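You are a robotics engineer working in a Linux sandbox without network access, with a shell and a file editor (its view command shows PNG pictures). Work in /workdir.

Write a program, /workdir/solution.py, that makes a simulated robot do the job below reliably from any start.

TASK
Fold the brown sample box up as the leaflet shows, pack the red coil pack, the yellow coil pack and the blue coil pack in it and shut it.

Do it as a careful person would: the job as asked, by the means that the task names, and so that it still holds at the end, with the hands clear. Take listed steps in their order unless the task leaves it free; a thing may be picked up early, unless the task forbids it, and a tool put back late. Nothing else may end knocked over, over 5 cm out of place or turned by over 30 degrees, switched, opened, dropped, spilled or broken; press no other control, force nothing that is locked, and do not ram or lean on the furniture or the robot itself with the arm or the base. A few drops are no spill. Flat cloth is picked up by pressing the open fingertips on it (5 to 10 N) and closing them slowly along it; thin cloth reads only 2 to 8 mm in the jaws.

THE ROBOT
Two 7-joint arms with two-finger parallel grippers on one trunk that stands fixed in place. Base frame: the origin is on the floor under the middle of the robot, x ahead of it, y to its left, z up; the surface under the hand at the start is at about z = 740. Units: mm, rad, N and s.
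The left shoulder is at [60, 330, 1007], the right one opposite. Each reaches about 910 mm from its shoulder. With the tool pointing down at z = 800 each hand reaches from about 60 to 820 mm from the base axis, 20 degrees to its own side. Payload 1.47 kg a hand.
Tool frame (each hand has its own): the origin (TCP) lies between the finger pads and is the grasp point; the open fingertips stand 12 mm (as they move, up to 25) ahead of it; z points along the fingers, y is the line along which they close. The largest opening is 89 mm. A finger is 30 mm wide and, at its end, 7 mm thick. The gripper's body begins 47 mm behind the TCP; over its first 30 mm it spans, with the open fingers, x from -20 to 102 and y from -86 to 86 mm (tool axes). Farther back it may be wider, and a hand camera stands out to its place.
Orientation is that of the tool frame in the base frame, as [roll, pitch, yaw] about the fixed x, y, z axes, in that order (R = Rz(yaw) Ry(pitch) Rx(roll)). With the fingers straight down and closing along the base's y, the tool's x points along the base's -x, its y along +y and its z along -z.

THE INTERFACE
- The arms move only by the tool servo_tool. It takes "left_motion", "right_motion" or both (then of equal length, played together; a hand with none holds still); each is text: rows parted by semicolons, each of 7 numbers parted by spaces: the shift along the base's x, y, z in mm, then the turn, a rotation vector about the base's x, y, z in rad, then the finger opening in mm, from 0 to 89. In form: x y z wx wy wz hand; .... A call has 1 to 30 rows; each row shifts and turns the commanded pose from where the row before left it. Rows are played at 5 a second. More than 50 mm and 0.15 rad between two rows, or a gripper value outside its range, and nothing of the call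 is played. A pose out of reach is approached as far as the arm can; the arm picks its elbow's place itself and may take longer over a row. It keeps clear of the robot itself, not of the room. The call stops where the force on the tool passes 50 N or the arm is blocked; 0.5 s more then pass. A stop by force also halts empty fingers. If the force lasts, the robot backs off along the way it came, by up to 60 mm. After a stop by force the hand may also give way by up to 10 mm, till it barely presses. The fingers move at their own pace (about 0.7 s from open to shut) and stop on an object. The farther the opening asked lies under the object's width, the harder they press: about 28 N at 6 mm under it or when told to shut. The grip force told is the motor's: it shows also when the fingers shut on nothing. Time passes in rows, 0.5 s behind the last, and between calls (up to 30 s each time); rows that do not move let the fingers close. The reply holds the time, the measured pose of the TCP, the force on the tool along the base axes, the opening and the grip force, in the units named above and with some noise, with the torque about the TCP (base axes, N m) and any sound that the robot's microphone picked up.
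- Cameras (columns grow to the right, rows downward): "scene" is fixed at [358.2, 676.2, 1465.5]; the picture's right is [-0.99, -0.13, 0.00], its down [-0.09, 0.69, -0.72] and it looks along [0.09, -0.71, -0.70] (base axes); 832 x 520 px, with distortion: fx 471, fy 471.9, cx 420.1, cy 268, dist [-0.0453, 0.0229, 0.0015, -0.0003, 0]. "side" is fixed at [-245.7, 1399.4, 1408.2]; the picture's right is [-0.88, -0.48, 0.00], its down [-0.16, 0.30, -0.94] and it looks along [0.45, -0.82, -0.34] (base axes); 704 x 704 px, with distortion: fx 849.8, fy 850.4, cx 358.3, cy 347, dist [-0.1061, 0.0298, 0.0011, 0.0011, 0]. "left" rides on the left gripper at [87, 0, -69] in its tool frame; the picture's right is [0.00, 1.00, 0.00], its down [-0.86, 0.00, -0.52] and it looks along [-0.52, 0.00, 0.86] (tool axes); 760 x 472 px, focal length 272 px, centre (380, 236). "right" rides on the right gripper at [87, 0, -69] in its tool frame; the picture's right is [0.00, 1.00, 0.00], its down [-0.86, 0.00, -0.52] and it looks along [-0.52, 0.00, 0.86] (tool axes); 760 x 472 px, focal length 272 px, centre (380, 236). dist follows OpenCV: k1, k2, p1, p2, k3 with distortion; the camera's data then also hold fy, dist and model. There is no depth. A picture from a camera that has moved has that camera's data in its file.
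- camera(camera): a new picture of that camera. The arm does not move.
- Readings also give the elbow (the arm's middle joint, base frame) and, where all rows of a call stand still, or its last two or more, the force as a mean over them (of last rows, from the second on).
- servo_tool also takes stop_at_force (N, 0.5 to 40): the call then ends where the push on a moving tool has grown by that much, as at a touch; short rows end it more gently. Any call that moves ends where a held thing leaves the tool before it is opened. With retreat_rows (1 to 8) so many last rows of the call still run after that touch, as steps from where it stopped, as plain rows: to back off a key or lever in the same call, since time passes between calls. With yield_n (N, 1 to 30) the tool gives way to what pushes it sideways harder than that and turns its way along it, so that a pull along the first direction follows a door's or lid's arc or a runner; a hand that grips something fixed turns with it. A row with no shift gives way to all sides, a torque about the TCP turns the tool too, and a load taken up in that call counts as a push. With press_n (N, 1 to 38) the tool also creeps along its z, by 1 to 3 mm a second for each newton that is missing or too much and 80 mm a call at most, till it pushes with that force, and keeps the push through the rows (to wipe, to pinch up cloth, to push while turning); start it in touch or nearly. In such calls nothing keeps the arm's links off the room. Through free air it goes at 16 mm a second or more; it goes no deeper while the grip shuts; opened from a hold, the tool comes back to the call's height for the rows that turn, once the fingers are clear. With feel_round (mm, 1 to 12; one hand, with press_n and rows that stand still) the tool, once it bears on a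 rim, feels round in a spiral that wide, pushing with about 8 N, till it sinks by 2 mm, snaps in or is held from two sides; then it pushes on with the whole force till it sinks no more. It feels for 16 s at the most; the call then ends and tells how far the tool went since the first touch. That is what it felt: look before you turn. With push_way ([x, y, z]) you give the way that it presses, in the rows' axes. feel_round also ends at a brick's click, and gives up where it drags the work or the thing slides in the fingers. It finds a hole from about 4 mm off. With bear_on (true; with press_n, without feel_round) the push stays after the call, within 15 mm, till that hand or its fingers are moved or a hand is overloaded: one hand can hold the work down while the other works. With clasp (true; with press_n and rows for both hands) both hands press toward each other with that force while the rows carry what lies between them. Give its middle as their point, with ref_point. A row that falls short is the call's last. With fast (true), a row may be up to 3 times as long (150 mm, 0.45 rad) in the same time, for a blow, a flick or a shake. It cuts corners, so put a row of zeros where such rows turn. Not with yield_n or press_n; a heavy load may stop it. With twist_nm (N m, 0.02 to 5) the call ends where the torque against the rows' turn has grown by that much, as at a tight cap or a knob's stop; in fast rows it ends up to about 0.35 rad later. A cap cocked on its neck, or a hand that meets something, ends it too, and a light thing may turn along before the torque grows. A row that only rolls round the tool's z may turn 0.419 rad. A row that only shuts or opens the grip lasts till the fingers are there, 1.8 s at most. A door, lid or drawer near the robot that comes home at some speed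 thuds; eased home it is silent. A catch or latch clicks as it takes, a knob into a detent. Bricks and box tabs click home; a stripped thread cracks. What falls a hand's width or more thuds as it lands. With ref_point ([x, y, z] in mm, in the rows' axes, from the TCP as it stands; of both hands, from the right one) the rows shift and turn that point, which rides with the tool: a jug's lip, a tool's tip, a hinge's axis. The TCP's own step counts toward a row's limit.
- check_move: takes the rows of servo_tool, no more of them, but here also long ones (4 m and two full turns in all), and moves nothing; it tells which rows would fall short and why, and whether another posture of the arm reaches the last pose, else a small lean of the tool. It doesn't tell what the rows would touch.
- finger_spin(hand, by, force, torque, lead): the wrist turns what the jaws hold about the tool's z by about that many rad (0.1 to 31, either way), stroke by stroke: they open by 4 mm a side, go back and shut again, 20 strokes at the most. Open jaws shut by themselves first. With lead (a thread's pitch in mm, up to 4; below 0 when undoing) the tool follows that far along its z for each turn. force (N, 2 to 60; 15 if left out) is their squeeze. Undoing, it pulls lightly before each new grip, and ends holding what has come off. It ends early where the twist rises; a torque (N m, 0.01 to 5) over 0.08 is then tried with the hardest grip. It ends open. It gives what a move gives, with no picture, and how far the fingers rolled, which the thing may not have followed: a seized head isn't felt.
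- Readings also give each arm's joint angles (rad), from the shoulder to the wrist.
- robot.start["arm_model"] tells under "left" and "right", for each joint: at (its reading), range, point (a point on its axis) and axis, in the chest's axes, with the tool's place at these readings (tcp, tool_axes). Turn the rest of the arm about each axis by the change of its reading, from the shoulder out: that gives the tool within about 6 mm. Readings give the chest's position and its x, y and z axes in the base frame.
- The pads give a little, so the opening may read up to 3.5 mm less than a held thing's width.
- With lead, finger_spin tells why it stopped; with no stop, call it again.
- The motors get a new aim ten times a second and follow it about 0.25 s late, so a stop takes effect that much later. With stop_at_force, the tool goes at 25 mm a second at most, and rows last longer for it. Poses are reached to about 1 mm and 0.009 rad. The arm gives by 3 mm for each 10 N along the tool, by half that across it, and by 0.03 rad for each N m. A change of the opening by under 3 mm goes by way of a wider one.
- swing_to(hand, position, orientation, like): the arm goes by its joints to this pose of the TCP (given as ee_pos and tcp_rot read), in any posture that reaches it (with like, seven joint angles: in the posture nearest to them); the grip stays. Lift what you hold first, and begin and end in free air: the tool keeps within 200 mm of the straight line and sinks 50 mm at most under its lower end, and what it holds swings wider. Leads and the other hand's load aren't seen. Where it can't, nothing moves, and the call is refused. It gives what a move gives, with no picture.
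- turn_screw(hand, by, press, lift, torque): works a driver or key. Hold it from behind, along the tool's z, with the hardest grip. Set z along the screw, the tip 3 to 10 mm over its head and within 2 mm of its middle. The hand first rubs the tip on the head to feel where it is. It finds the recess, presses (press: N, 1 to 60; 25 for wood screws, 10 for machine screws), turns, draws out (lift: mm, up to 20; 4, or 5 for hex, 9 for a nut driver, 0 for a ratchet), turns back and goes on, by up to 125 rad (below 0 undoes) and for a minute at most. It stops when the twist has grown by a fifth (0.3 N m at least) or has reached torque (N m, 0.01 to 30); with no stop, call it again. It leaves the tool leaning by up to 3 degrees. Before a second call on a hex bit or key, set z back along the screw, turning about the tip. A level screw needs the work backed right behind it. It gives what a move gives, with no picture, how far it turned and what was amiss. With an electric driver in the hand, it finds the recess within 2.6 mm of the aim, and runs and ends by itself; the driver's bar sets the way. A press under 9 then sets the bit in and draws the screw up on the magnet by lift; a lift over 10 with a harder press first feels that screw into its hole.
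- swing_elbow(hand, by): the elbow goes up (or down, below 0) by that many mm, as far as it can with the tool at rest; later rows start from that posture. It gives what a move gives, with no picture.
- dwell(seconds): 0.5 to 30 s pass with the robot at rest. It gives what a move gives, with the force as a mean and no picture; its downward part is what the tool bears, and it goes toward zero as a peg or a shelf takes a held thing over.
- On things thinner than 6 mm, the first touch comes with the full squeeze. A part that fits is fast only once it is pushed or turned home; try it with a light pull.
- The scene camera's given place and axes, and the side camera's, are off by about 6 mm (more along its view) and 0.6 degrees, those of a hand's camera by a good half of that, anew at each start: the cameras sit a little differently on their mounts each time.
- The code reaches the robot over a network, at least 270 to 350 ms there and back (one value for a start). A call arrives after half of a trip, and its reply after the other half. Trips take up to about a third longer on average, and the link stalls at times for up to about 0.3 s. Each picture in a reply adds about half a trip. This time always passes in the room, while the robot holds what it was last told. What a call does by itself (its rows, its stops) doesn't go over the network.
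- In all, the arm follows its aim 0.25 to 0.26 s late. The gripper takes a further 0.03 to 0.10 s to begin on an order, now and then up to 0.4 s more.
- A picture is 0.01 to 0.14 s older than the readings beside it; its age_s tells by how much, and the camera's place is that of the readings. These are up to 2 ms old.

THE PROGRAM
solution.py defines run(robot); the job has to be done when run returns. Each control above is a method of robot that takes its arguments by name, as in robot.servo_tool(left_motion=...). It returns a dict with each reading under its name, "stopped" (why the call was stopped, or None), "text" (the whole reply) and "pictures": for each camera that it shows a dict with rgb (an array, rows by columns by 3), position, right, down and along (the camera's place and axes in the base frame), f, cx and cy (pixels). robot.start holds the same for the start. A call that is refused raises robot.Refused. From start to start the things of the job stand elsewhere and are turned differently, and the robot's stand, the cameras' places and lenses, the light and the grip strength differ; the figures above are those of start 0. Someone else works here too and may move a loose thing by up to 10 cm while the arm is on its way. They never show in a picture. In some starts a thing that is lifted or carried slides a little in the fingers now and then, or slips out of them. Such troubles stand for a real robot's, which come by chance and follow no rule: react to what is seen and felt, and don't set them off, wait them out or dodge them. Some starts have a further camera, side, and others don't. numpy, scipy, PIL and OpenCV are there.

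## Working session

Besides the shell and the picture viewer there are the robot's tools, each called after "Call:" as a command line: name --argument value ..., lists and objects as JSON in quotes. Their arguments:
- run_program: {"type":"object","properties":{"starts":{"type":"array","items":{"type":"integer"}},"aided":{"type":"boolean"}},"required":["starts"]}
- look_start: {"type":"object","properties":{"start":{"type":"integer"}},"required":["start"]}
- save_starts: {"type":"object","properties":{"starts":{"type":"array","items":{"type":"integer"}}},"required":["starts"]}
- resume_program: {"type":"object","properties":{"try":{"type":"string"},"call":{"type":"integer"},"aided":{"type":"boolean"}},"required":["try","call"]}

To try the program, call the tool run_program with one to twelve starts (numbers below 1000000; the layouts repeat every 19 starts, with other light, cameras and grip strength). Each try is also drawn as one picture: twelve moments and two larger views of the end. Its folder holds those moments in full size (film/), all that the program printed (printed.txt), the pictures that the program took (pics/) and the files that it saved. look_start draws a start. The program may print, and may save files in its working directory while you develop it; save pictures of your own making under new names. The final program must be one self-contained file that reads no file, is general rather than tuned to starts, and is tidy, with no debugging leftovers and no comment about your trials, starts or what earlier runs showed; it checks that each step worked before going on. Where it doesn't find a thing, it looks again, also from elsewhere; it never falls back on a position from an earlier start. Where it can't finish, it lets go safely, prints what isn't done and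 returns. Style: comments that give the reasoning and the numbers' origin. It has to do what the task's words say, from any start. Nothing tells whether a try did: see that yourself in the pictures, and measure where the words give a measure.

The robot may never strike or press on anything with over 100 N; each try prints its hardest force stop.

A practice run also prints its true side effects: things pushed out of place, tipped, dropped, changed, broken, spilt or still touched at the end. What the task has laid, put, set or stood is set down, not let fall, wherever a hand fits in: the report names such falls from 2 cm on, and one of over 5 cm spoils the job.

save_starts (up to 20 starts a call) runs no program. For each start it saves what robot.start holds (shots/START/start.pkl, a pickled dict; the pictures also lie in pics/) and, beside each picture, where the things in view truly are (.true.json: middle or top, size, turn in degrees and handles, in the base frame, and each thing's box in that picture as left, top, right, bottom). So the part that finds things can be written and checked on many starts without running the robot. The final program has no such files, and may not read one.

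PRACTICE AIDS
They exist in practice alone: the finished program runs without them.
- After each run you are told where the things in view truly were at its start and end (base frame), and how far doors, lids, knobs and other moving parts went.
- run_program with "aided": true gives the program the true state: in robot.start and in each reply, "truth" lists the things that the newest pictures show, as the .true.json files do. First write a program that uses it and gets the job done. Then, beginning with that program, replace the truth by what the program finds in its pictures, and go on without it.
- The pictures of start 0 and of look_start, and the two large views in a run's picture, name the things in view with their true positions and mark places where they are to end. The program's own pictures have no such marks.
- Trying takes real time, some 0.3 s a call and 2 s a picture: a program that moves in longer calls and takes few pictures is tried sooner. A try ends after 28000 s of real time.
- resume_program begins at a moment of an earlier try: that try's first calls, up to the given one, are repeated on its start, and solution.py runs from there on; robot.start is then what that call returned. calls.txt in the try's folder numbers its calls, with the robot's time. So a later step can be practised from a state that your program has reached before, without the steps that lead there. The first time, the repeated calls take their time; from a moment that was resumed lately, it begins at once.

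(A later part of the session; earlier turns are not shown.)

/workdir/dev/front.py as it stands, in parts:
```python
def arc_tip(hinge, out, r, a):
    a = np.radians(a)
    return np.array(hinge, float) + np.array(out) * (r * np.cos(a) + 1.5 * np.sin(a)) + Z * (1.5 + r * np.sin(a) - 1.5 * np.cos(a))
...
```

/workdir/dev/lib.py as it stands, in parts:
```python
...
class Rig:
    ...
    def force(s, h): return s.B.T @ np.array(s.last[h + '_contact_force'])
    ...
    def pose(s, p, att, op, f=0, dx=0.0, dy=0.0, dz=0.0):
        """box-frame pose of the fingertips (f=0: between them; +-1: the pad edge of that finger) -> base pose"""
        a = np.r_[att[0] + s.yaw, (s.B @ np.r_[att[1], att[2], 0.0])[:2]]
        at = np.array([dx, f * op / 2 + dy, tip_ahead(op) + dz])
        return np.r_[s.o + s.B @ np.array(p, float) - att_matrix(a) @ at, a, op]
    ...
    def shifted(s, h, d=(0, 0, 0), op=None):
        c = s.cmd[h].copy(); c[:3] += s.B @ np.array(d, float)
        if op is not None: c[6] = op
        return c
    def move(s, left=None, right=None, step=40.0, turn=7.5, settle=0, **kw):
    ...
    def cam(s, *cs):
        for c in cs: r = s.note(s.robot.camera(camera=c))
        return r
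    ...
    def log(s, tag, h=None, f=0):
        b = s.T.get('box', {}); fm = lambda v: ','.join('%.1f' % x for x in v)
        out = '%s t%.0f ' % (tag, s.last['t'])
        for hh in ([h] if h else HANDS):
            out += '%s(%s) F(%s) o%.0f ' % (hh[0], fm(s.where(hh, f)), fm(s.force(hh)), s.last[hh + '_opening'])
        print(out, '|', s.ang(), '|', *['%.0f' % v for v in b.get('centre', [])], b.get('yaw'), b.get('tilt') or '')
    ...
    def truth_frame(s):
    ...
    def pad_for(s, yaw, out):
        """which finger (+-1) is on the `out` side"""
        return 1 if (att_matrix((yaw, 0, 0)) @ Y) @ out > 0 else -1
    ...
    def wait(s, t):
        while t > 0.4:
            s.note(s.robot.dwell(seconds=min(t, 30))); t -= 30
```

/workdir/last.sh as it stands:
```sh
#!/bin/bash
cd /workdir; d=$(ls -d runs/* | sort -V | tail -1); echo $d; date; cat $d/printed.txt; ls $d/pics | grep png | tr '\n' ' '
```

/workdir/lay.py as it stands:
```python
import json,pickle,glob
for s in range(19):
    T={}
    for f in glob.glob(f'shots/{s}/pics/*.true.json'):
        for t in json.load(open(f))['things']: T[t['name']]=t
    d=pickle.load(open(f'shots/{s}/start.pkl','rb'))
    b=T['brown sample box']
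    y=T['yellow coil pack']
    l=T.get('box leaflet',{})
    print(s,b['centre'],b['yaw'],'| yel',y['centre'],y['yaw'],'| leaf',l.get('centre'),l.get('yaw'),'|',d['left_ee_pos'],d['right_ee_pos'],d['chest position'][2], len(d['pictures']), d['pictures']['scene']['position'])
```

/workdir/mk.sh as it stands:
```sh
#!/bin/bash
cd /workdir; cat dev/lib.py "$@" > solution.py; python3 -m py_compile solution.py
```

```bash
cd /workdir && cat dev/lib.py && cat dev/front.py && cat dev/e2.py && ls runs
```

```text
import numpy as np
from scipy.spatial.transform import Rotation as Ro

HANDS = ('left', 'right')
X, Y, Z = np.eye(3)
def rot(axis, deg):
    a = np.array(axis, float)
    return Ro.from_rotvec(a / np.linalg.norm(a) * np.radians(deg)).as_matrix()
def tip_ahead(op):
    s = (op / 2 - 9.0) / 55.0
    return 55.0 * np.sqrt(1 - s * s) - 30.0
def att_matrix(a):
    """a = (yaw of camera side, lean of the wrist toward x, toward y), degrees"""
    return Ro.from_rotvec(np.radians([-a[2], a[1], 0.0])).as_matrix() @ rot(Z, a[0]) @ np.diag([1.0, -1.0, -1.0])
def att_of(R, near):
    up = -R[:, 2]; n = np.hypot(up[0], up[1])
    lean = np.degrees(np.arctan2(n, up[2])) * up[:2] / max(n, 1e-9)
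    x = (Ro.from_rotvec(np.radians([lean[1], -lean[0], 0.0])).as_matrix() @ R)[:, 0]
    yaw = np.degrees(np.arctan2(x[1], x[0]))
    return np.r_[near + (yaw - near + 180) % 360 - 180, lean]

class Rig:
    def __init__(s, robot):
        s.robot = robot; s.last = robot.start; s.cmd = {}
        s.frame(0, 0, 0); s.T = {}
        s.note(robot.start)
        for h in HANDS:
            q = s.last[h + '_joint angles']; p = s.last[h + '_ee_pos']; sg = 1 if h == 'left' else -1
            near = np.degrees(np.arctan2(p[1] - 330 * sg, p[0] - 60) + sg * q[6])
            op = s.last[h + '_opening']
            s.cmd[h] = np.r_[p, near, 0, 0, 89 if op > 87 else 0 if op < 5 else op]; s.sync(h)
    def note(s, r):
        if 'left_ee_pos' in r: s.last = r
        for t in r.get('truth', []) or []:
            s.T[t['name'].replace('brown sample box', 'box').replace('box ', '')] = dict(t, at=s.last['t'])
        return r
    def meas(s, h):
        return np.array(s.last[h + '_ee_pos'], float), Ro.from_euler('xyz', s.last[h + '_tcp_rot']).as_matrix()
    def sync(s, h):
        p, R = s.meas(h); s.cmd[h] = np.r_[p, att_of(R, s.cmd[h][3]), s.cmd[h][6]]
    def force(s, h): return s.B.T @ np.array(s.last[h + '_contact_force'])
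    def frame(s, x, y, yaw, z=740.0):
        s.o = np.array([x, y, z], float); s.B = rot(Z, yaw); s.yaw = yaw
    def pose(s, p, att, op, f=0, dx=0.0, dy=0.0, dz=0.0):
        """box-frame pose of the fingertips (f=0: between them; +-1: the pad edge of that finger) -> base pose"""
        a = np.r_[att[0] + s.yaw, (s.B @ np.r_[att[1], att[2], 0.0])[:2]]
        at = np.array([dx, f * op / 2 + dy, tip_ahead(op) + dz])
        return np.r_[s.o + s.B @ np.array(p, float) - att_matrix(a) @ at, a, op]
    def where(s, h, f=0):
        p, R = s.meas(h); op = s.last[h + '_opening']
        return s.B.T @ (p + R @ np.array([0, f * op / 2, tip_ahead(op)]) - s.o)
    def shifted(s, h, d=(0, 0, 0), op=None):
        c = s.cmd[h].copy(); c[:3] += s.B @ np.array(d, float)
        if op is not None: c[6] = op
        return c
    def move(s, left=None, right=None, step=40.0, turn=7.5, settle=0, **kw):
        ways = {h: (w if isinstance(w, list) else [w]) for h, w in (('left', left), ('right', right)) if w is not None}
        track = {h: [s.cmd[h]] for h in ways}
        for i in range(max(len(w) for w in ways.values())):
            goal = {h: w[min(i, len(w) - 1)] for h, w in ways.items()}
            d = {h: goal[h] - track[h][-1] for h in ways}
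            k = max(int(np.ceil(max(np.linalg.norm(e[:3]) / step, (abs(e[3]) + np.linalg.norm(e[4:6])) / turn, 1e-6) - 1e-9)) for e in d.values())
            for h in ways:
                a = track[h][-1]
                track[h] += [np.r_[(a + d[h] * j / k)[:6], goal[h][6]] for j in range(1, k + 1)]
        for h in ways: track[h] += [track[h][-1]] * settle
        rows = {h: [np.r_[b[:3] - a[:3], Ro.from_matrix(att_matrix(b[3:6]) @ att_matrix(a[3:6]).T).as_rotvec(), b[6]] for a, b in zip(t, t[1:])] for h, t in track.items()}
        N = len(rows[next(iter(ways))])
        if 'push_way' in kw: kw['push_way'] = [float(v) for v in s.B @ np.array(kw['push_way'], float)]
        for a in range(0, N, 30):
            r = s.note(s.robot.servo_tool(**{h + '_motion': ';'.join(' '.join('%.5f' % v for v in row) for row in rows[h][a:a + 30]) for h in ways}, **kw))
            for h in ways: s.cmd[h] = track[h][min(a + 30, N)].copy()
            extra = [l for l in r['text'].split('\n') if not l.startswith(('left_', 'right_', 'chest', 't:', 'left joints', 'right joints'))]
            extra = [l for l in extra if 'changed by as much' not in l]
            if extra: print('   !', ' | '.join(extra)[:200])
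            if r['stopped']: break
        if r['stopped'] or 'press_n' in kw or 'out of reach' in r['text']:
            for h in ways: s.sync(h)
        return r
    def cam(s, *cs):
        for c in cs: r = s.note(s.robot.camera(camera=c))
        return r
    def ang(s):
        now = s.last['t']
        return ' '.join('%s=%.0f%s' % (''.join(w[0] for w in k.split()) if ' ' in k else k, t['now'], '' if t['at'] == now else '?') for k, t in sorted(s.T.items()) if 'now' in t and abs(t['now']) > 0.6)
    def log(s, tag, h=None, f=0):
        b = s.T.get('box', {}); fm = lambda v: ','.join('%.1f' % x for x in v)
        out = '%s t%.0f ' % (tag, s.last['t'])
        for hh in ([h] if h else HANDS):
            out += '%s(%s) F(%s) o%.0f ' % (hh[0], fm(s.where(hh, f)), fm(s.force(hh)), s.last[hh + '_opening'])
        print(out, '|', s.ang(), '|', *['%.0f' % v for v in b.get('centre', [])], b.get('yaw'), b.get('tilt') or '')
    def joints(s):
        for h in HANDS: print('   q', h, np.round(np.degrees(s.last[h + '_joint angles'])).astype(int), s.last[h + '_elbow'])
    def truth_frame(s):
        M = {'back wall': (0, 90.7), 'front wall': (0, -91.8), 'left side': (-86.5, -0.3), 'right side': (86.5, -0.3)}
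        a = []; b = []
        for k, m in M.items():
            if k in s.T and s.T[k]['at'] == s.last['t']: a.append(m); b.append(s.T[k]['pivot'][:2])
        if len(a) < 2: print('no truth'); return
        a = np.array(a); b = np.array(b); A = a - a.mean(0); Bq = b - b.mean(0)
        yaw = np.degrees(np.arctan2((A[:, 0] * Bq[:, 1] - A[:, 1] * Bq[:, 0]).sum(), (A * Bq).sum()))
        s.frame(*(b.mean(0) - rot(Z, yaw)[:2, :2] @ a.mean(0)), yaw)
    def rest(s, *hs):
        s.move(**{h: s.shifted(h) for h in hs}, settle=1)
        for h in hs: s.sync(h)
    def hold(s, h, p, att, force=32, op=0):
        low = 15 * np.sin(np.radians(np.hypot(att[1], att[2])))
        s.move(**{h: [s.pose((p[0], p[1], 110), att, op), s.pose((p[0], p[1], 8 + low), att, op)]}, settle=1)
        s.move(**{h: s.shifted(h, (0, 0, -15))}, step=2, stop_at_force=4)
        s.move(**{h: s.shifted(h)}, settle=4, press_n=force, push_way=(0, 0, -1), bear_on=True); s.log('hold', h)
        F = s.force(h)
        s.move(**{h: s.shifted(h, (0.3 * F[0], 0.3 * F[1], 0))}, step=2, settle=2, press_n=force, push_way=(0, 0, -1), bear_on=True); s.log('hold', h)
    def unhold(s, h, up=90):
        s.move(**{h: s.shifted(h, (0, 0, 30))}, step=12, settle=1); s.sync(h)
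        s.move(**{h: s.shifted(h, (0, 0, up))})
    def pad_for(s, yaw, out):
        """which finger (+-1) is on the `out` side"""
        return 1 if (att_matrix((yaw, 0, 0)) @ Y) @ out > 0 else -1
    def lift_edge(s, h, hinge, out, L, yaw, press=11, upto=50, high=70):
        hinge = np.array(hinge, float); out = np.array(out, float); att = (yaw, *(3 * out[:2])); f = s.pad_for(yaw, out)
        arc = lambda a: L * (out * (np.cos(np.radians(a)) - 1) + Z * np.sin(np.radians(a)))
        reach = lambda: np.hypot((s.where(h, f) - hinge) @ out, s.where(h, f)[2])
        for k in range(4):
            p = hinge + out * (L + 4)
            s.move(**{h: [s.pose(p + Z * high, att, 89, f), s.pose(p + Z * 4, att, 89, f)]}, settle=1); high = 25
            s.move(**{h: s.shifted(h, (0, 0, -10))}, step=2, stop_at_force=4)
            s.move(**{h: s.shifted(h, -out * 3 - Z * 0.7)}, settle=3, press_n=5, push_way=-out); s.log(' edge', h, f)
            r0 = reach(); a1 = np.degrees(10 / L)
            s.move(**{h: s.shifted(h, arc(a1))}, step=1.7, press_n=press, push_way=-out); s.log(' first', h, f)
            ok = s.force(h) @ out > 0.5 * press
            if ok:
                s.move(**{h: [s.shifted(h, arc(a) - arc(a1)) for a in np.linspace(a1, upto, 17 if L < 60 else 26)[1:]]}, press_n=press, push_way=-out); s.log(' lifted', h, f)
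                ok = reach() > r0 - 10
            s.move(**{h: s.shifted(h, out * ((hinge - s.where(h, f)) @ out + L + 14) + Z * (0 if ok else 8))}, step=15, settle=2); s.sync(h); s.log(' let go', h, f)
            if ok: return True
            print('SLIPPED'); s.truth_frame()
        raise RuntimeError('no lift')
    def wait(s, t):
        while t > 0.4:
            s.note(s.robot.dwell(seconds=min(t, 30))); t -= 30
def arc_tip(hinge, out, r, a):
    a = np.radians(a)
    return np.array(hinge, float) + np.array(out) * (r * np.cos(a) + 1.5 * np.sin(a)) + Z * (1.5 + r * np.sin(a) - 1.5 * np.cos(a))
def overbend(g, h, H, out, L, yaw, upto, wait, start=16):
    att = (yaw, 0, 0); f = g.pad_for(yaw, out); H = np.array(H, float)
    P = lambda p, a=att: g.pose(p, a, 89, f)
    a3 = (yaw, *(3 * out[:2])); r = L - 11
    g.move(**{h: P(H + out * (L + 10) + Z * 3, a3)}, step=20)
    way = []
    for a in (start, 30, 42, 55, 70, 90):
        way.append(P(H + out * (L * np.cos(np.radians(a)) + 1.5) + Z * max(3, L * np.sin(np.radians(a)) - 11), a3 if a < 35 else att))
    arc = [P(arc_tip(H, out, r, a)) for a in np.linspace(90, upto, 9)[1:]]
    g.move(**{h: way + arc}, step=8, settle=1); g.log('over', h, f)
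    g.wait(wait)
    g.move(**{h: arc[::-1][1::2] + [P(H + out * 25 + Z * r), P(H + out * 35 + Z * 90)]}, step=20); g.log('free', h, f)
def side(g, sg, wait=0):
    g.lift_edge('right', (sg * 86.5, 0, 0), sg * X, 47.5, -90); g.truth_frame()
    overbend(g, 'right', (sg * 86.5, -35, 0), sg * X, 47.5, -90, 148, wait); g.truth_frame()
def ear(g, h, sg, sv, yaw, wait=0):
    att = (yaw, 0, 0); op = 70; f = g.pad_for(yaw, -sg * X)
    P = lambda u, v, z=14, o=op: g.pose((sg * u, sv * v, z), att, o, f)   # pad of the inner finger
    g.move(**{h: [P(125, 132, 90), P(125, 132)]})
    g.move(**{h: [P(95, 132), P(70, 126), P(52, 112), P(46, 95), P(48, 80), P(52, 66)]}, step=8); g.log('ear130', h, f)
    g.move(**{h: [P(60, 62, o=45), P(72, 62, o=25), P(82, 62, o=0)]}, step=6, settle=4); g.log('pinch', h, f)
    g.wait(wait)
    g.move(**{h: [P(72, 62, o=25), P(60, 62, o=45), P(52, 66), P(48, 85), P(48, 112), P(48, 114, 90)]}, step=12); g.log('free', h, f)
def front_wall(g):
    h = 'right'; H = np.array([0, -91.8, 0]); out = -Y; L = 100.2; f = g.pad_for(0, out)
    g.lift_edge(h, H, out, L, 0, press=8, upto=45); g.truth_frame()
    way = [g.pose(H + out * (L + 10) + Z * 12, (0, 0, -3), 89, f)]
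    for a in (18, 30, 42, 55, 70, 80, 90):
        way.append(g.pose(H + out * (L * np.cos(np.radians(a)) + 1.5) + Z * (L * np.sin(np.radians(a)) - 16), (0, 0, -3), 89, f))
    g.move(right=way, step=10, settle=2); g.log('up', h, f)
    g.wait(5)
    g.move(right=[g.pose((0, -135, 84), (0, 0, 0), 89, f), g.pose((0, -200, 110), (0, 0, 0), 89, f)], step=20); g.log('free', h, f)
def roll(g):
    h = 'right'; f = g.pad_for(0, Y)
    P = lambda v, z, o=60, l=0: g.pose((0, v, z), (0, 0, l), o, f)
    g.move(right=[P(-200, 110, 60), P(-200, 50, 60, -10)])
    g.move(right=[P(-175, 50, 60, -10), P(-155, 66, 60, -10), P(-130, 80, 60, -5), P(-104, 87)], step=10); g.log('upright', h, f)
    for v, z in ((-85, 87), (-73, 80), (-63, 69), (-57, 57)):
        g.move(right=P(v, z), step=5); g.log('roll', h, f)
    g.cam('right')
    for v, z, o in ((-55, 44, 52), (-60, 31, 38), (-70, 24, 25), (-78, 22, 16)):
        g.move(right=P(v, z, o), step=5, settle=1); g.log('roll', h, f)
    g.move(right=P(-88, 22, 0), step=5, settle=4); g.log('pinch', h, f)
    g.move(right=P(-68, 22, 40), step=10, settle=3); g.move(right=P(-68, 110, 40)); g.log('free', h, f)
def run(robot):
    g = Rig(robot); g.truth_frame()
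    g.move(left=g.pose((0, 50, 200), (90, 0, 25), 0), right=g.pose((100, -10, 200), (-90, 0, 0), 89))
    g.hold('left', (0, 50), (90, 0, 25)); g.cam('right')
    side(g, 1, 8); side(g, -1, 20)
    ear(g, 'right', 1, -1, -90); ear(g, 'right', -1, -1, -90)
    g.move(right=g.pose((0, -120, 150), (0, 0, 0), 89)); g.cam('right'); g.truth_frame()
    front_wall(g); roll(g)
    g.cam('right', 'scene'); g.log('end')
002_start0
003_start0
004_start0
005_start0
006_start0
007_start0
008_start0
009_start0
010_start0
011_start0
012_start0
013_start0
014_start0
```

```bash
cd /workdir && cat runs/014_start0/calls.txt | cut -c1-200 && ./last.sh | cut -c1-260 | tail -50
```

```text
1 6.9 s servo_tool
2 9.6 s servo_tool
3 11.9 s servo_tool
4 13.7 s servo_tool
5 15.6 s servo_tool
6 17.2 s servo_tool
7 17.5 s camera
8 20.0 s servo_tool
9 22.0 s servo_tool
10 23.7 s servo_tool
11 25.9 s servo_tool
12 29.9 s servo_tool
13 32.0 s servo_tool
14 33.5 s servo_tool
15 38.8 s servo_tool
16 47.6 s dwell
17 50.4 s servo_tool
18 52.9 s servo_tool
19 54.8 s servo_tool
20 56.4 s servo_tool
21 58.5 s servo_tool
22 62.5 s servo_tool
23 64.6 s servo_tool
24 66.2 s servo_tool
25 71.4 s servo_tool
26 92.3 s dwell
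27 95.8 s servo_tool
28 99.3 s servo_tool
29 104.5 s servo_tool
30 107.1 s servo_tool
31 111.0 s servo_tool
32 113.7 s servo_tool
33 118.2 s servo_tool
34 120.7 s servo_tool
35 124.5 s servo_tool
36 127.9 s servo_tool
37 128.2 s camera
38 130.5 s servo_tool
39 132.2 s servo_tool
40 133.9 s servo_tool
41 135.9 s servo_tool
42 141.8 s servo_tool
43 144.2 s servo_tool
44 145.8 s servo_tool
45 147.6 s servo_tool
46 149.3 s servo_tool
47 151.4 s servo_tool
48 157.3 s servo_tool
49 159.4 s servo_tool
50 165.5 s servo_tool
51 171.3 s dwell
52 173.8 s servo_tool
53 175.8 s servo_tool
54 179.9 s servo_tool
55 181.8 s servo_tool
56 183.3 s servo_tool
57 184.8 s servo_tool
58 186.3 s servo_tool
59 186.6 s camera
60 188.4 s servo_tool
61 190.6 s servo_tool
62 192.1 s servo_tool
63 193.5 s servo_tool
64 195.3 s servo_tool
65 202.7 s servo_tool
66 205.0 s servo_tool
67 205.4 s camera
68 206.0 s camera
runs/014_start0
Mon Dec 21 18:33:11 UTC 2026
hold t16 l(0.9,50.7,8.6) F(-12.3,3.8,32.3) o0  |  | 401 11 741 -7.0 
hold t17 l(0.9,50.6,8.6) F(-5.0,2.5,31.7) o0  |  | 401 11 741 -7.0 
 edge t24 r(134.3,-2.3,0.9) F(5.9,0.6,1.1) o89  |  | 401 11 741 -7.0 
 first t26 r(132.9,-3.2,10.6) F(10.3,1.1,-1.7) o89  | rs=12 | 401 11 741 -7.0 
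 lifted t30 r(99.2,-2.8,36.0) F(-0.5,-0.1,-0.2) o89  | rs=13 | 400 11 741 -8.0 
 let go t32 r(147.4,-3.1,35.2) F(0.1,-0.1,1.1) o89  | rs=13 | 400 11 741 -8.0 
over t39 r(59.9,-34.0,27.9) F(2.8,-0.9,6.5) o89  | rbe=-2 rfe=-2 rs=136 | 400 11 741 -8.0 
free t50 r(121.3,-34.7,90.9) F(0.5,0.1,-0.3) o89  | rbe=-1 rfe=-1 rs=81 | 400 11 741 -8.0 
 edge t56 r(-134.2,1.6,0.8) F(-4.1,-0.5,3.4) o89  | rbe=-1 rfe=-1? rs=81 | 401 11 741 -8.0 
 first t58 r(-132.0,0.8,7.9) F(-8.5,-0.3,-2.1) o89  | ls=9 rbe=-1 rfe=-1? rs=81 | 402 11 741 -7.0 
 lifted t62 r(-106.8,1.6,36.1) F(-0.5,0.5,0.6) o89  | ls=13 rbe=-1 rfe=-1? rs=81 | 404 10 741 -7.0 
 let go t65 r(-147.7,0.9,36.3) F(0.0,1.3,-0.3) o89  | ls=13 rbe=-1 rfe=-1? rs=81 | 404 10 741 -7.0 
over t71 r(-57.7,-34.1,26.5) F(-4.8,-2.2,8.5) o89  | lbe=-8 lfe=-8 ls=139 rbe=-1 rfe=-1 rs=81 | 405 10 741 -7.0 
free t96 r(-121.3,-34.2,90.6) F(0.1,-0.1,0.6) o89  | lbe=-1 lfe=-1 ls=83 rbe=-1 rfe=-1? rs=81 | 405 10 741 -7.0 
ear130 t104 r(52.6,-66.0,14.3) F(-0.6,0.0,0.9) o70  | lbe=-1 lfe=-1 ls=83 rbe=-1 rfe=138 rs=80 | 405 10 741 -7.0 
pinch t107 r(79.4,-61.5,13.6) F(2.6,-0.1,0.4) o9  | lbe=-1 lfe=-1 ls=83 rbe=-1 rfe=172 rs=90 | 405 10 741 -7.0 
free t111 r(49.1,-114.3,90.4) F(-0.5,-0.4,0.6) o70  | lbe=-1 lfe=-1 ls=83 rbe=-1 rfe=93 rs=80 | 405 10 741 -7.0 
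ear130 t118 r(-51.7,-65.2,14.0) F(-0.1,-0.2,0.6) o70  | lbe=-1 lfe=138 ls=84 rbe=-1 rfe=93 rs=80 | 405 10 741 -7.0 
pinch t121 r(-79.2,-62.2,13.4) F(-3.4,-0.9,1.6) o9  | lbe=-1 lfe=172 ls=90 rbe=-1 rfe=93 rs=80 | 405 10 741 -7.0 
free t124 r(-46.1,-113.7,89.8) F(1.2,-0.6,0.5) o70  | lbe=-1 lfe=93 ls=82 rbe=-1 rfe=93 rs=80 | 405 10 741 -7.0 
 edge t134 r(0.6,-192.3,0.3) F(-0.8,-4.5,3.2) o89  | lbe=-1 lfe=93 ls=82 rbe=-1 rfe=93 rs=80 | 405 10 741 -7.0 
 first t136 r(0.5,-191.9,8.9) F(1.1,-7.4,0.0) o89  | fw=3 iw=2 lbe=-1 lfe=93 ls=82 rbe=-1 rfe=93 rs=80 wt=2 | 405 10 741 -7.0 
 lifted t142 r(1.1,-135.5,70.4) F(-0.5,0.3,-0.8) o89  | fw=2 iw=-1 lbe=-1 lfe=93 ls=82 rbe=-1 rfe=93 rs=80 wt=-1 | 405 11 741 -7.0 
 let go t144 r(0.8,-206.6,78.0) F(-0.3,1.0,0.1) o89  | fw=2 iw=-1 lbe=-1 lfe=93 ls=82 rbe=-1 rfe=93 rs=80 wt=-1 | 405 11 741 -7.0 
SLIPPED
 edge t149 r(0.5,-192.5,0.3) F(1.0,-5.3,3.1) o89  | fw=2 iw=-1 lbe=-1 lfe=93 ls=82 rbe=-1 rfe=93 rs=80 wt=-1 | 405 11 741 -7.0 
 first t151 r(0.4,-191.8,9.4) F(2.0,-7.6,-0.2) o89  | fw=6 lbe=-1 lfe=93 ls=82 rbe=-1 rfe=93 rs=80 | 405 11 741 -7.0 
 lifted t157 r(0.3,-159.9,70.8) F(-0.2,-3.2,1.7) o89  | fw=35 iw=11 lbe=-1 lfe=93 ls=82 rbe=-1 rfe=93 rs=80 wt=12 | 405 11 741 -7.0 
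 let go t159 r(0.3,-203.8,70.5) F(-0.3,1.0,0.4) o89  | fw=11 lbe=-1 lfe=93 ls=82 rbe=-1 rfe=93 rs=80 | 405 11 741 -7.0 
up t166 r(-1.2,-93.3,84.6) F(-0.7,-1.4,0.7) o89  | fw=84 iw=6 lbe=-1 lfe=93 ls=82 rbe=-1 rfe=93 rs=80 wt=8 | 405 11 741 -7.0 
free t174 r(-1.1,-200.5,110.5) F(0.1,-0.8,-0.4) o89  | fw=47 iw=1 lbe=-1 lfe=93 ls=82 rbe=-1 rfe=93 rs=80 wt=3 | 405 11 741 -7.0 
upright t180 r(-0.7,-104.1,87.1) F(0.6,-1.3,-0.7) o60  | fw=88 iw=3 lbe=-1 lfe=93 ls=82 rbe=-1 rfe=93 rs=80 wt=6 | 405 11 741 -7.0 
roll t182 r(-1.0,-84.8,87.1) F(0.3,-2.2,0.4) o60  | fw=92 iw=9 lbe=-1 lfe=108 ls=82 rbe=-1 rfe=103 rs=80 wt=12 | 405 11 741 -7.0 
roll t183 r(-1.0,-70.8,81.4) F(1.1,-2.7,2.4) o61  | fw=93 iw=13 lbe=-1 lfe=114 ls=82 rbe=-1 rfe=106 rs=80 wt=21 | 405 11 741 -7.0 
roll t185 r(-0.4,-60.6,71.1) F(0.5,-1.8,2.7) o61  | fw=93 iw=13 lbe=-1 lfe=114 ls=82 rbe=-1 rfe=106 rs=80 wt=38 | 405 11 741 -7.0 
roll t186 r(0.0,-53.3,60.4) F(-0.9,-0.1,4.9) o62  | fw=93 iw=13 lbe=-1 lfe=110 ls=82 rbe=-1 rfe=104 rs=80 wt=51 | 405 11 741 -7.0 
roll t188 r(-0.0,-49.7,48.7) F(0.9,1.2,5.9) o54  | fw=92 iw=13 lbe=-1 lfe=106 ls=82 rbe=-1 rfe=106 rs=82 wt=61 | 405 11 741 -7.0 
roll t191 r(1.0,-56.6,35.7) F(-0.0,-2.2,9.0) o41  | fw=91 iw=11 lbe=-1 lfe=107 ls=85 rbe=-1 rfe=107 rs=85 wt=71 | 405 11 741 -7.0 
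roll t192 r(1.2,-67.1,29.3) F(-1.1,-7.8,14.5) o32  | fw=92 iw=6 lbe=-1 lfe=108 ls=85 rbe=-1 rfe=108 rs=85 wt=65 | 405 11 741 -7.0 
roll t194 r(1.2,-67.0,29.1) F(-0.4,-3.3,15.5) o32  | fw=92 iw=5 lbe=-1 lfe=108 ls=85 rbe=-1 rfe=107 rs=85 wt=66 | 405 11 741 -7.0 
pinch t195 r(1.2,-67.3,29.2) F(0.1,-0.6,14.6) o32  | fw=91 iw=5 lbe=-1 lfe=100 ls=84 rbe=-1 rfe=103 rs=83 wt=66 | 405 11 741 -7.0 
free t205 r(0.5,-68.1,110.4) F(-0.8,-0.6,-0.3) o40  | fw=53 iw=2 lbe=-1 lfe=93 ls=84 rbe=-1 rfe=93 rs=81 wt=36 | 405 11 741 -7.0 
end t205 l(1.4,50.6,8.7) F(-1.2,0.9,31.2) o0 r(0.5,-88.3,110.5) F(-0.8,-0.6,-0.3) o40  | fw=53 iw=2 lbe=-1 lfe=93 ls=84 rbe=-1 rfe=93 rs=81 wt=36 | 405 11 741 -7.0 
000_left.png 000_right.png 000_scene.png 000_side.png 009_right.png 054_right.png 081_right.png 091_right.png 092_scene.png 
```

```bash
cd /workdir && ls runs/014_start0 runs/014_start0/film pics start0 start0/pics
```

```text
pics:
a.png
b.png
m_left.png
m_scene.png
rect.png

runs/014_start0:
calls.txt
film
film.png
pics
printed.txt
solution.py

runs/014_start0/film:
00_0s.png
01_14s.png
02_32s.png
03_48s.png
04_59s.png
05_93s.png
06_107s.png
07_128s.png
08_144s.png
09_172s.png
10_203s.png
11_206s.png

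start0:
pics

start0/pics:
000_left.json
000_left.png
000_right.json
000_right.png
000_scene.json
000_scene.png
000_side.json
000_side.png
```

View /workdir/runs/014_start0/pics/081_right.png

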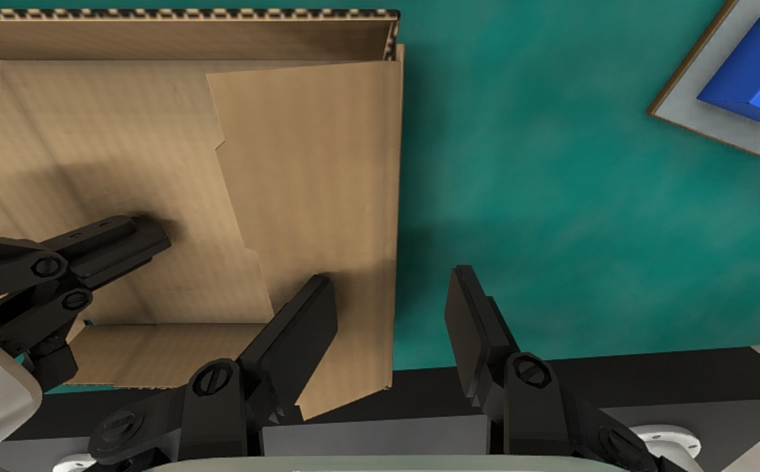

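View /workdir/start0/pics/000_scene.png

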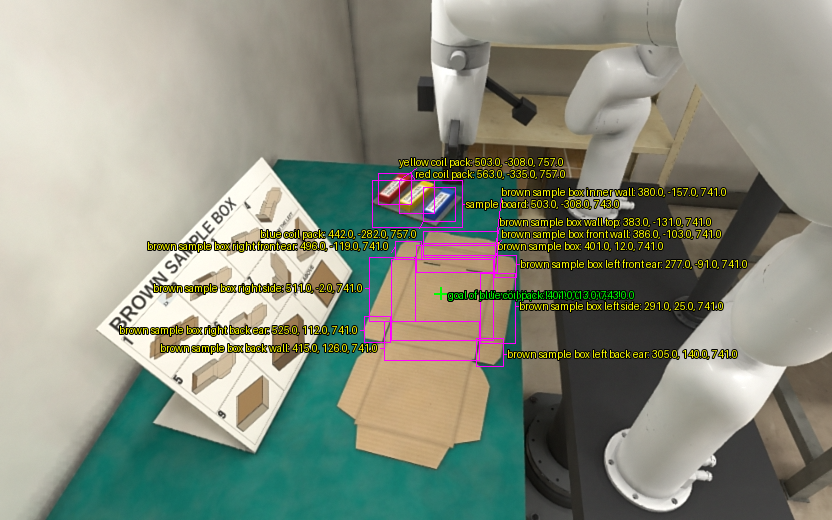

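```bash
cd /workdir
cat > dev/e3.py <<'E'
def run(robot):
    g = Rig(robot); g.cam('right', 'left'); g.move(right=g.shifted('right')); g.truth_frame(); g.log('start')
    h = 'right'; H = np.array([86.5, -35, 0]); out = X; f = g.pad_for(-90, out)
    P = lambda a, r=36.5: g.pose(arc_tip(H, out, r, a), (-90, 0, 0), 89, f)
    for a in (150, 156, 162, 168, 174, 180):
        g.move(right=P(a), step=4, settle=1); g.log('a%d' % a, h, f)
        if g.force(h)[2] > 25: break
    g.cam('right'); g.wait(4)
    g.move(right=[P(b) for b in (150, 130, 110, 90, 70)] + [g.pose(H + out * 35 + Z * 90, (-90, 0, 0), 89, f)], step=20); g.log('free', h, f)
    g.wait(10); g.log('later', h, f); g.cam('right')
E
./mk.sh dev/front.py dev/e3.py
```

```text
(no output)
```

Call:
resume_program --try "014_start0" --call 15 --aided true

```text
start 0: the program ran to its end; ended at 68 s after 14 calls; force stops 0; side effects: sample box is still touched; picture: runs/015_start0/film.png
truly, at the start (base frame, mm): brown sample box middle [401.0, 12.0, 741.0], turned -7.0 degrees; red coil pack middle [563.0, -335.0, 757.0], turned 69.0 degrees; brown sample box inside top [401.0, 13.0, 743.0], turned -7.0 degrees; yellow coil pack middle [503.0, -308.0, 757.0], turned 64.0 degrees; blue coil pack middle [442.0, -282.0, 757.0], turned 68.0 degrees; sample board middle [503.0, -308.0, 743.0], turned 67.0 degrees; brown sample box back wall middle [415.0, 126.0, 741.0], turned to -0.0 degrees (shut 90.0, open 0.0); brown sample box left side middle [291.0, 25.0, 741.0], turned to 0.0 degrees (shut 90.0, open 0.0); brown sample box right side middle [511.0, -2.0, 741.0], turned to 0.0 degrees (shut 90.0, open 0.0); brown sample box left back ear middle [305.0, 140.0, 741.0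], turned to 0.0 degrees (shut 90.0, open 0.0); brown sample box front wall middle [386.0, -103.0, 741.0], turned to -0.0 degrees (shut 90.0, open 0.0); brown sample box right back ear middle [525.0, 112.0, 741.0], turned to 0.0 degrees (shut 90.0, open 0.0); brown sample box wall top middle [383.0, -131.0, 741.0], turned to -0.0 degrees (shut 90.0, open 0.0); brown sample box left front ear middle [277.0, -91.0, 741.0], turned to -0.0 degrees (shut 90.0, open 0.0); brown sample box right front ear middle [496.0, -119.0, 741.0], turned to -0.0 degrees (shut 90.0, open 0.0); brown sample box inner wall middle [380.0, -157.0, 741.0], turned to 0.0 degrees (shut 90.0, open 0.0)
truly, at the end (base frame, mm): brown sample box middle [400.0, 11.0, 741.0], turned -8.0 degrees; red coil pack middle [563.0, -335.0, 757.0], turned 69.0 degrees; brown sample box inside top [400.0, 12.0, 743.0], turned -8.0 degrees; yellow coil pack middle [503.0, -308.0, 757.0], turned 64.0 degrees; blue coil pack middle [442.0, -282.0, 757.0], turned 68.0 degrees; brown sample box back wall middle [416.0, 125.0, 742.0], turned to 0.3 degrees (shut 90.0, open 0.0); brown sample box right side middle [483.0, -1.0, 765.0], turned to 96.2 degrees (shut 90.0, open 0.0); brown sample box right front ear middle [488.0, -112.0, 768.0], turned to -44.5 degrees (shut 90.0, open 0.0); brown sample box right back ear middle [517.0, 103.0, 767.0], turned to -44.6 degrees (shut 90.0, open 0.0); brown sample box left back ear middle [306.0, 140.0, 742.0], turned to 0.2 degrees (shut 90.0, open 0.0); brown sample box left side middle [290.0, 26.0, 742.0], turned to 0.1 degrees (shut 90.0, open 0.0); brown sample box front wall middle [384.0, -104.0, 742.0], turned to -0.0 degrees (shut 90.0, open 0.0); brown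 sample box wall top middle [380.0, -131.0, 742.0], turned to -0.0 degrees (shut 90.0, open 0.0); brown sample box lid middle [431.0, 235.0, 742.0], turned to -0.3 degrees (shut 90.0, open 0.0); brown sample box inner wall middle [377.0, -158.0, 742.0], turned to -0.0 degrees (shut 90.0, open 0.0); brown sample box right lid wing middle [531.0, 224.0, 742.0], turned to -0.0 degrees (shut 90.0, open 0.0)
truly, parts that move: brown sample box back wall turns from 90 (shut) to 0 (open) degrees: -0 at the start, -0 to 0.3 on the way, 0.3 at the end; brown sample box left side turns from 90 (shut) to 0 (open) degrees: 0 at the start, 0 to 0.1 on the way, 0.1 at the end; brown sample box right side turns from 90 (shut) to 0 (open) degrees: 0 at the start, 0 to 161.4 on the way, 96.2 at the end; brown sample box left back ear turns from 90 (shut) to 0 (open) degrees: 0 at the start, 0 to 0.2 on the way, 0.2 at the end; brown sample box front wall turns from 90 (shut) to 0 (open) degrees: -0 at the start, -0 to -0 on the way, -0 at the end; brown sample box right back ear turns from 90 (shut) to 0 (open) degrees: 0 at the start, -78.9 to 0.1 on the way, -44.6 at the end; brown sample box wall top turns from 90 (shut) to 0 (open) degrees: -0 at the start, -0 to -0 on the way, -0 at the end; brown sample box left front ear turns from 90 (shut) to 0 (open) degrees: -0 at the start, -0 to -0 on the way, -0 at the end
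start t40 l(1.4,50.3,8.8) F(-5.1,1.1,32.2) o0 r(8.6,-34.4,27.5) F(6.9,-0.2,5.7) o89  | rbe=-16 rfe=-16 rs=142 | 400 11 741 -8.0 
a150 t42 r(56.6,-34.3,23.6) F(6.1,-1.6,11.5) o90  | rbe=-25 rfe=-25 rs=146 | 400 11 741 -8.0 
a156 t43 r(55.5,-34.2,21.9) F(5.4,-3.3,13.6) o90  | rbe=-34 rfe=-34 rs=149 | 400 11 741 -8.0 
a162 t44 r(52.3,-34.3,16.7) F(5.3,-1.0,9.7) o90  | rbe=-63 rfe=-63 rs=157 | 400 11 741 -8.0 
a168 t46 r(51.8,-34.3,14.4) F(3.9,-2.6,14.5) o90  | rbe=-75 rfe=-75 rs=160 | 400 11 741 -8.0 
a174 t47 r(52.6,-34.3,13.2) F(5.3,-1.9,17.6) o90  | rbe=-78 rfe=-78 rs=161 | 400 11 741 -8.0 
a180 t48 r(54.7,-34.4,11.8) F(7.0,-5.1,22.8) o90  | rbe=-79 rfe=-79 rs=161 | 400 11 741 -8.0 
free t56 r(114.7,-34.7,84.3) F(-0.6,-0.5,-1.5) o89  | rbe=-45 rfe=-45 rs=96 | 400 11 741 -8.0 
later t67 r(114.7,-34.8,84.1) F(-0.1,-0.5,-0.6) o89  | rbe=-45 rfe=-44 rs=96 | 400 11 741 -8.0
```

```bash
cd /workdir && python3 lay.py | cut -c1-170; python3 -c "
from PIL import Image
for n in 'a b rect m_left m_scene'.split(): print(n, Image.open('pics/%s.png'%n).size)"
```

```text
0 [401.0, 12.0, 741.0] -7.0 | yel [503.0, -308.0, 757.0] 64.0 | leaf None None | [389.6, 40.6, 1082.6] [428.0, -448.9, 1035.4] 1006.9 4 [ 358.2  676.2 1465.5]
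1 [414.0, 152.0, 741.0] -31.0 | yel [514.0, -166.0, 757.0] -90.0 | leaf None None | [436.6, 153.3, 1069.1] [468.4, -228.4, 973.3] 1007.0 4 [  95.  1134.3 1521.4]
2 [420.0, 192.0, 741.0] 15.0 | yel [493.0, -198.0, 757.0] 66.0 | leaf [718.0, 156.0, 873.0] -84.0 | [438.7, 147.1, 1016.4] [463.5, -170.3, 1001.9] 1007.2 4 [  96.9  825.5
3 [472.0, 227.0, 741.0] 31.0 | yel [563.0, -160.0, 757.0] 56.0 | leaf None None | [371.1, 125.4, 1078.6] [408.8, -216.9, 1062.1] 1007.1 4 [ 249.7  713.9 1663.2]
4 [421.0, 64.0, 741.0] 29.0 | yel [608.0, -224.0, 757.0] -131.0 | leaf None None | [446.1, 123.5, 1041.8] [486.8, -259.6, 997.2] 1006.9 4 [  35.7  736.6 1384.5]
5 [469.0, 231.0, 741.0] 31.0 | yel [445.0, -133.0, 757.0] 32.0 | leaf None None | [402.6, 228.3, 1039.0] [558.2, -183.5, 974.6] 1006.9 4 [ 261.1 -343.6 1671.6]
6 [419.0, 110.0, 741.0] -14.0 | yel [477.0, -232.0, 757.0] 40.0 | leaf None None | [379.7, 96.3, 1081.0] [470.6, -274.1, 974.5] 1007.1 4 [ -51.8 -376.1 1523.2]
7 [439.0, 64.0, 741.0] -12.0 | yel [606.0, -293.0, 757.0] -7.0 | leaf [694.0, 94.0, 873.0] -96.0 | [457.5, 70.8, 1038.7] [451.6, -356.2, 995.2] 1007.0 4 [  63.6  700.5 14
8 [465.0, 137.0, 741.0] -14.0 | yel [588.0, -254.0, 757.0] -116.0 | leaf [730.0, 96.0, 873.0] -95.0 | [446.4, 122.5, 1044.5] [409.8, -215.2, 1072.7] 1007.0 4 [ -88.4  715
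9 [468.0, 164.0, 741.0] 15.0 | yel [600.0, -154.0, 757.0] -148.0 | leaf None None | [411.9, 210.8, 1041.2] [433.9, -160.9, 1040.5] 1006.9 4 [ 490.6  869.1 1456.9]
10 [550.0, 43.0, 741.0] 29.0 | yel [461.0, -238.0, 757.0] -18.0 | leaf None None | [440.6, 140.9, 983.0] [407.1, -220.5, 1078.9] 1006.9 4 [ 782.7  464.8 1650.5]
11 [488.0, 240.0, 741.0] 33.0 | yel [456.0, -172.0, 757.0] -128.0 | leaf None None | [409.5, 215.9, 1082.5] [440.6, -141.4, 1014.8] 1007.1 4 [  53.9  756.5 1537.9]
12 [354.0, 6.0, 741.0] 9.0 | yel [381.0, -302.0, 757.0] 85.0 | leaf [663.0, 198.0, 873.0] -98.0 | [524.0, -14.1, 999.9] [478.8, -451.5, 990.2] 1007.0 4 [ 589.6  586.1 156
13 [438.0, 199.0, 741.0] -13.0 | yel [516.0, -154.0, 757.0] -70.0 | leaf [708.0, 184.0, 873.0] -89.0 | [490.8, 210.4, 988.2] [437.8, -150.5, 1050.1] 1006.9 4 [ 694.2  783
14 [356.0, 130.0, 741.0] 10.0 | yel [394.0, -269.0, 757.0] -38.0 | leaf [693.0, 147.0, 873.0] -94.0 | [443.4, 133.1, 1023.7] [453.2, -315.1, 1028.0] 1007.0 4 [-119.  -431
15 [527.0, 96.0, 741.0] -11.0 | yel [511.0, -234.0, 757.0] -170.0 | leaf None None | [449.9, 108.8, 1051.2] [544.5, -360.7, 1038.3] 1006.9 4 [  94.6 -627.3 1341. ]
16 [411.0, 236.0, 741.0] -30.0 | yel [495.0, -180.0, 757.0] 156.0 | leaf None None | [430.4, 170.4, 1074.6] [428.8, -173.8, 1064.3] 1007.0 4 [ 161.1  860.7 1437.1]
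17 [491.0, 174.0, 741.0] 14.0 | yel [491.0, -198.0, 757.0] 67.0 | leaf None None | [447.4, 118.1, 1059.9] [412.4, -209.6, 1018.8] 1007.0 4 [  39.3  775.3 1392.3]
18 [370.0, 82.0, 741.0] -18.0 | yel [367.0, -286.0, 757.0] -165.0 | leaf None None | [388.9, 45.4, 1082.6] [429.5, -292.0, 1042.3] 1007.1 4 [ 186.1  683.  1506. ]
a (1400, 700)
b (1560, 720)
rect (1770, 900)
m_left (1710, 1416)
m_scene (1872, 1560)
```

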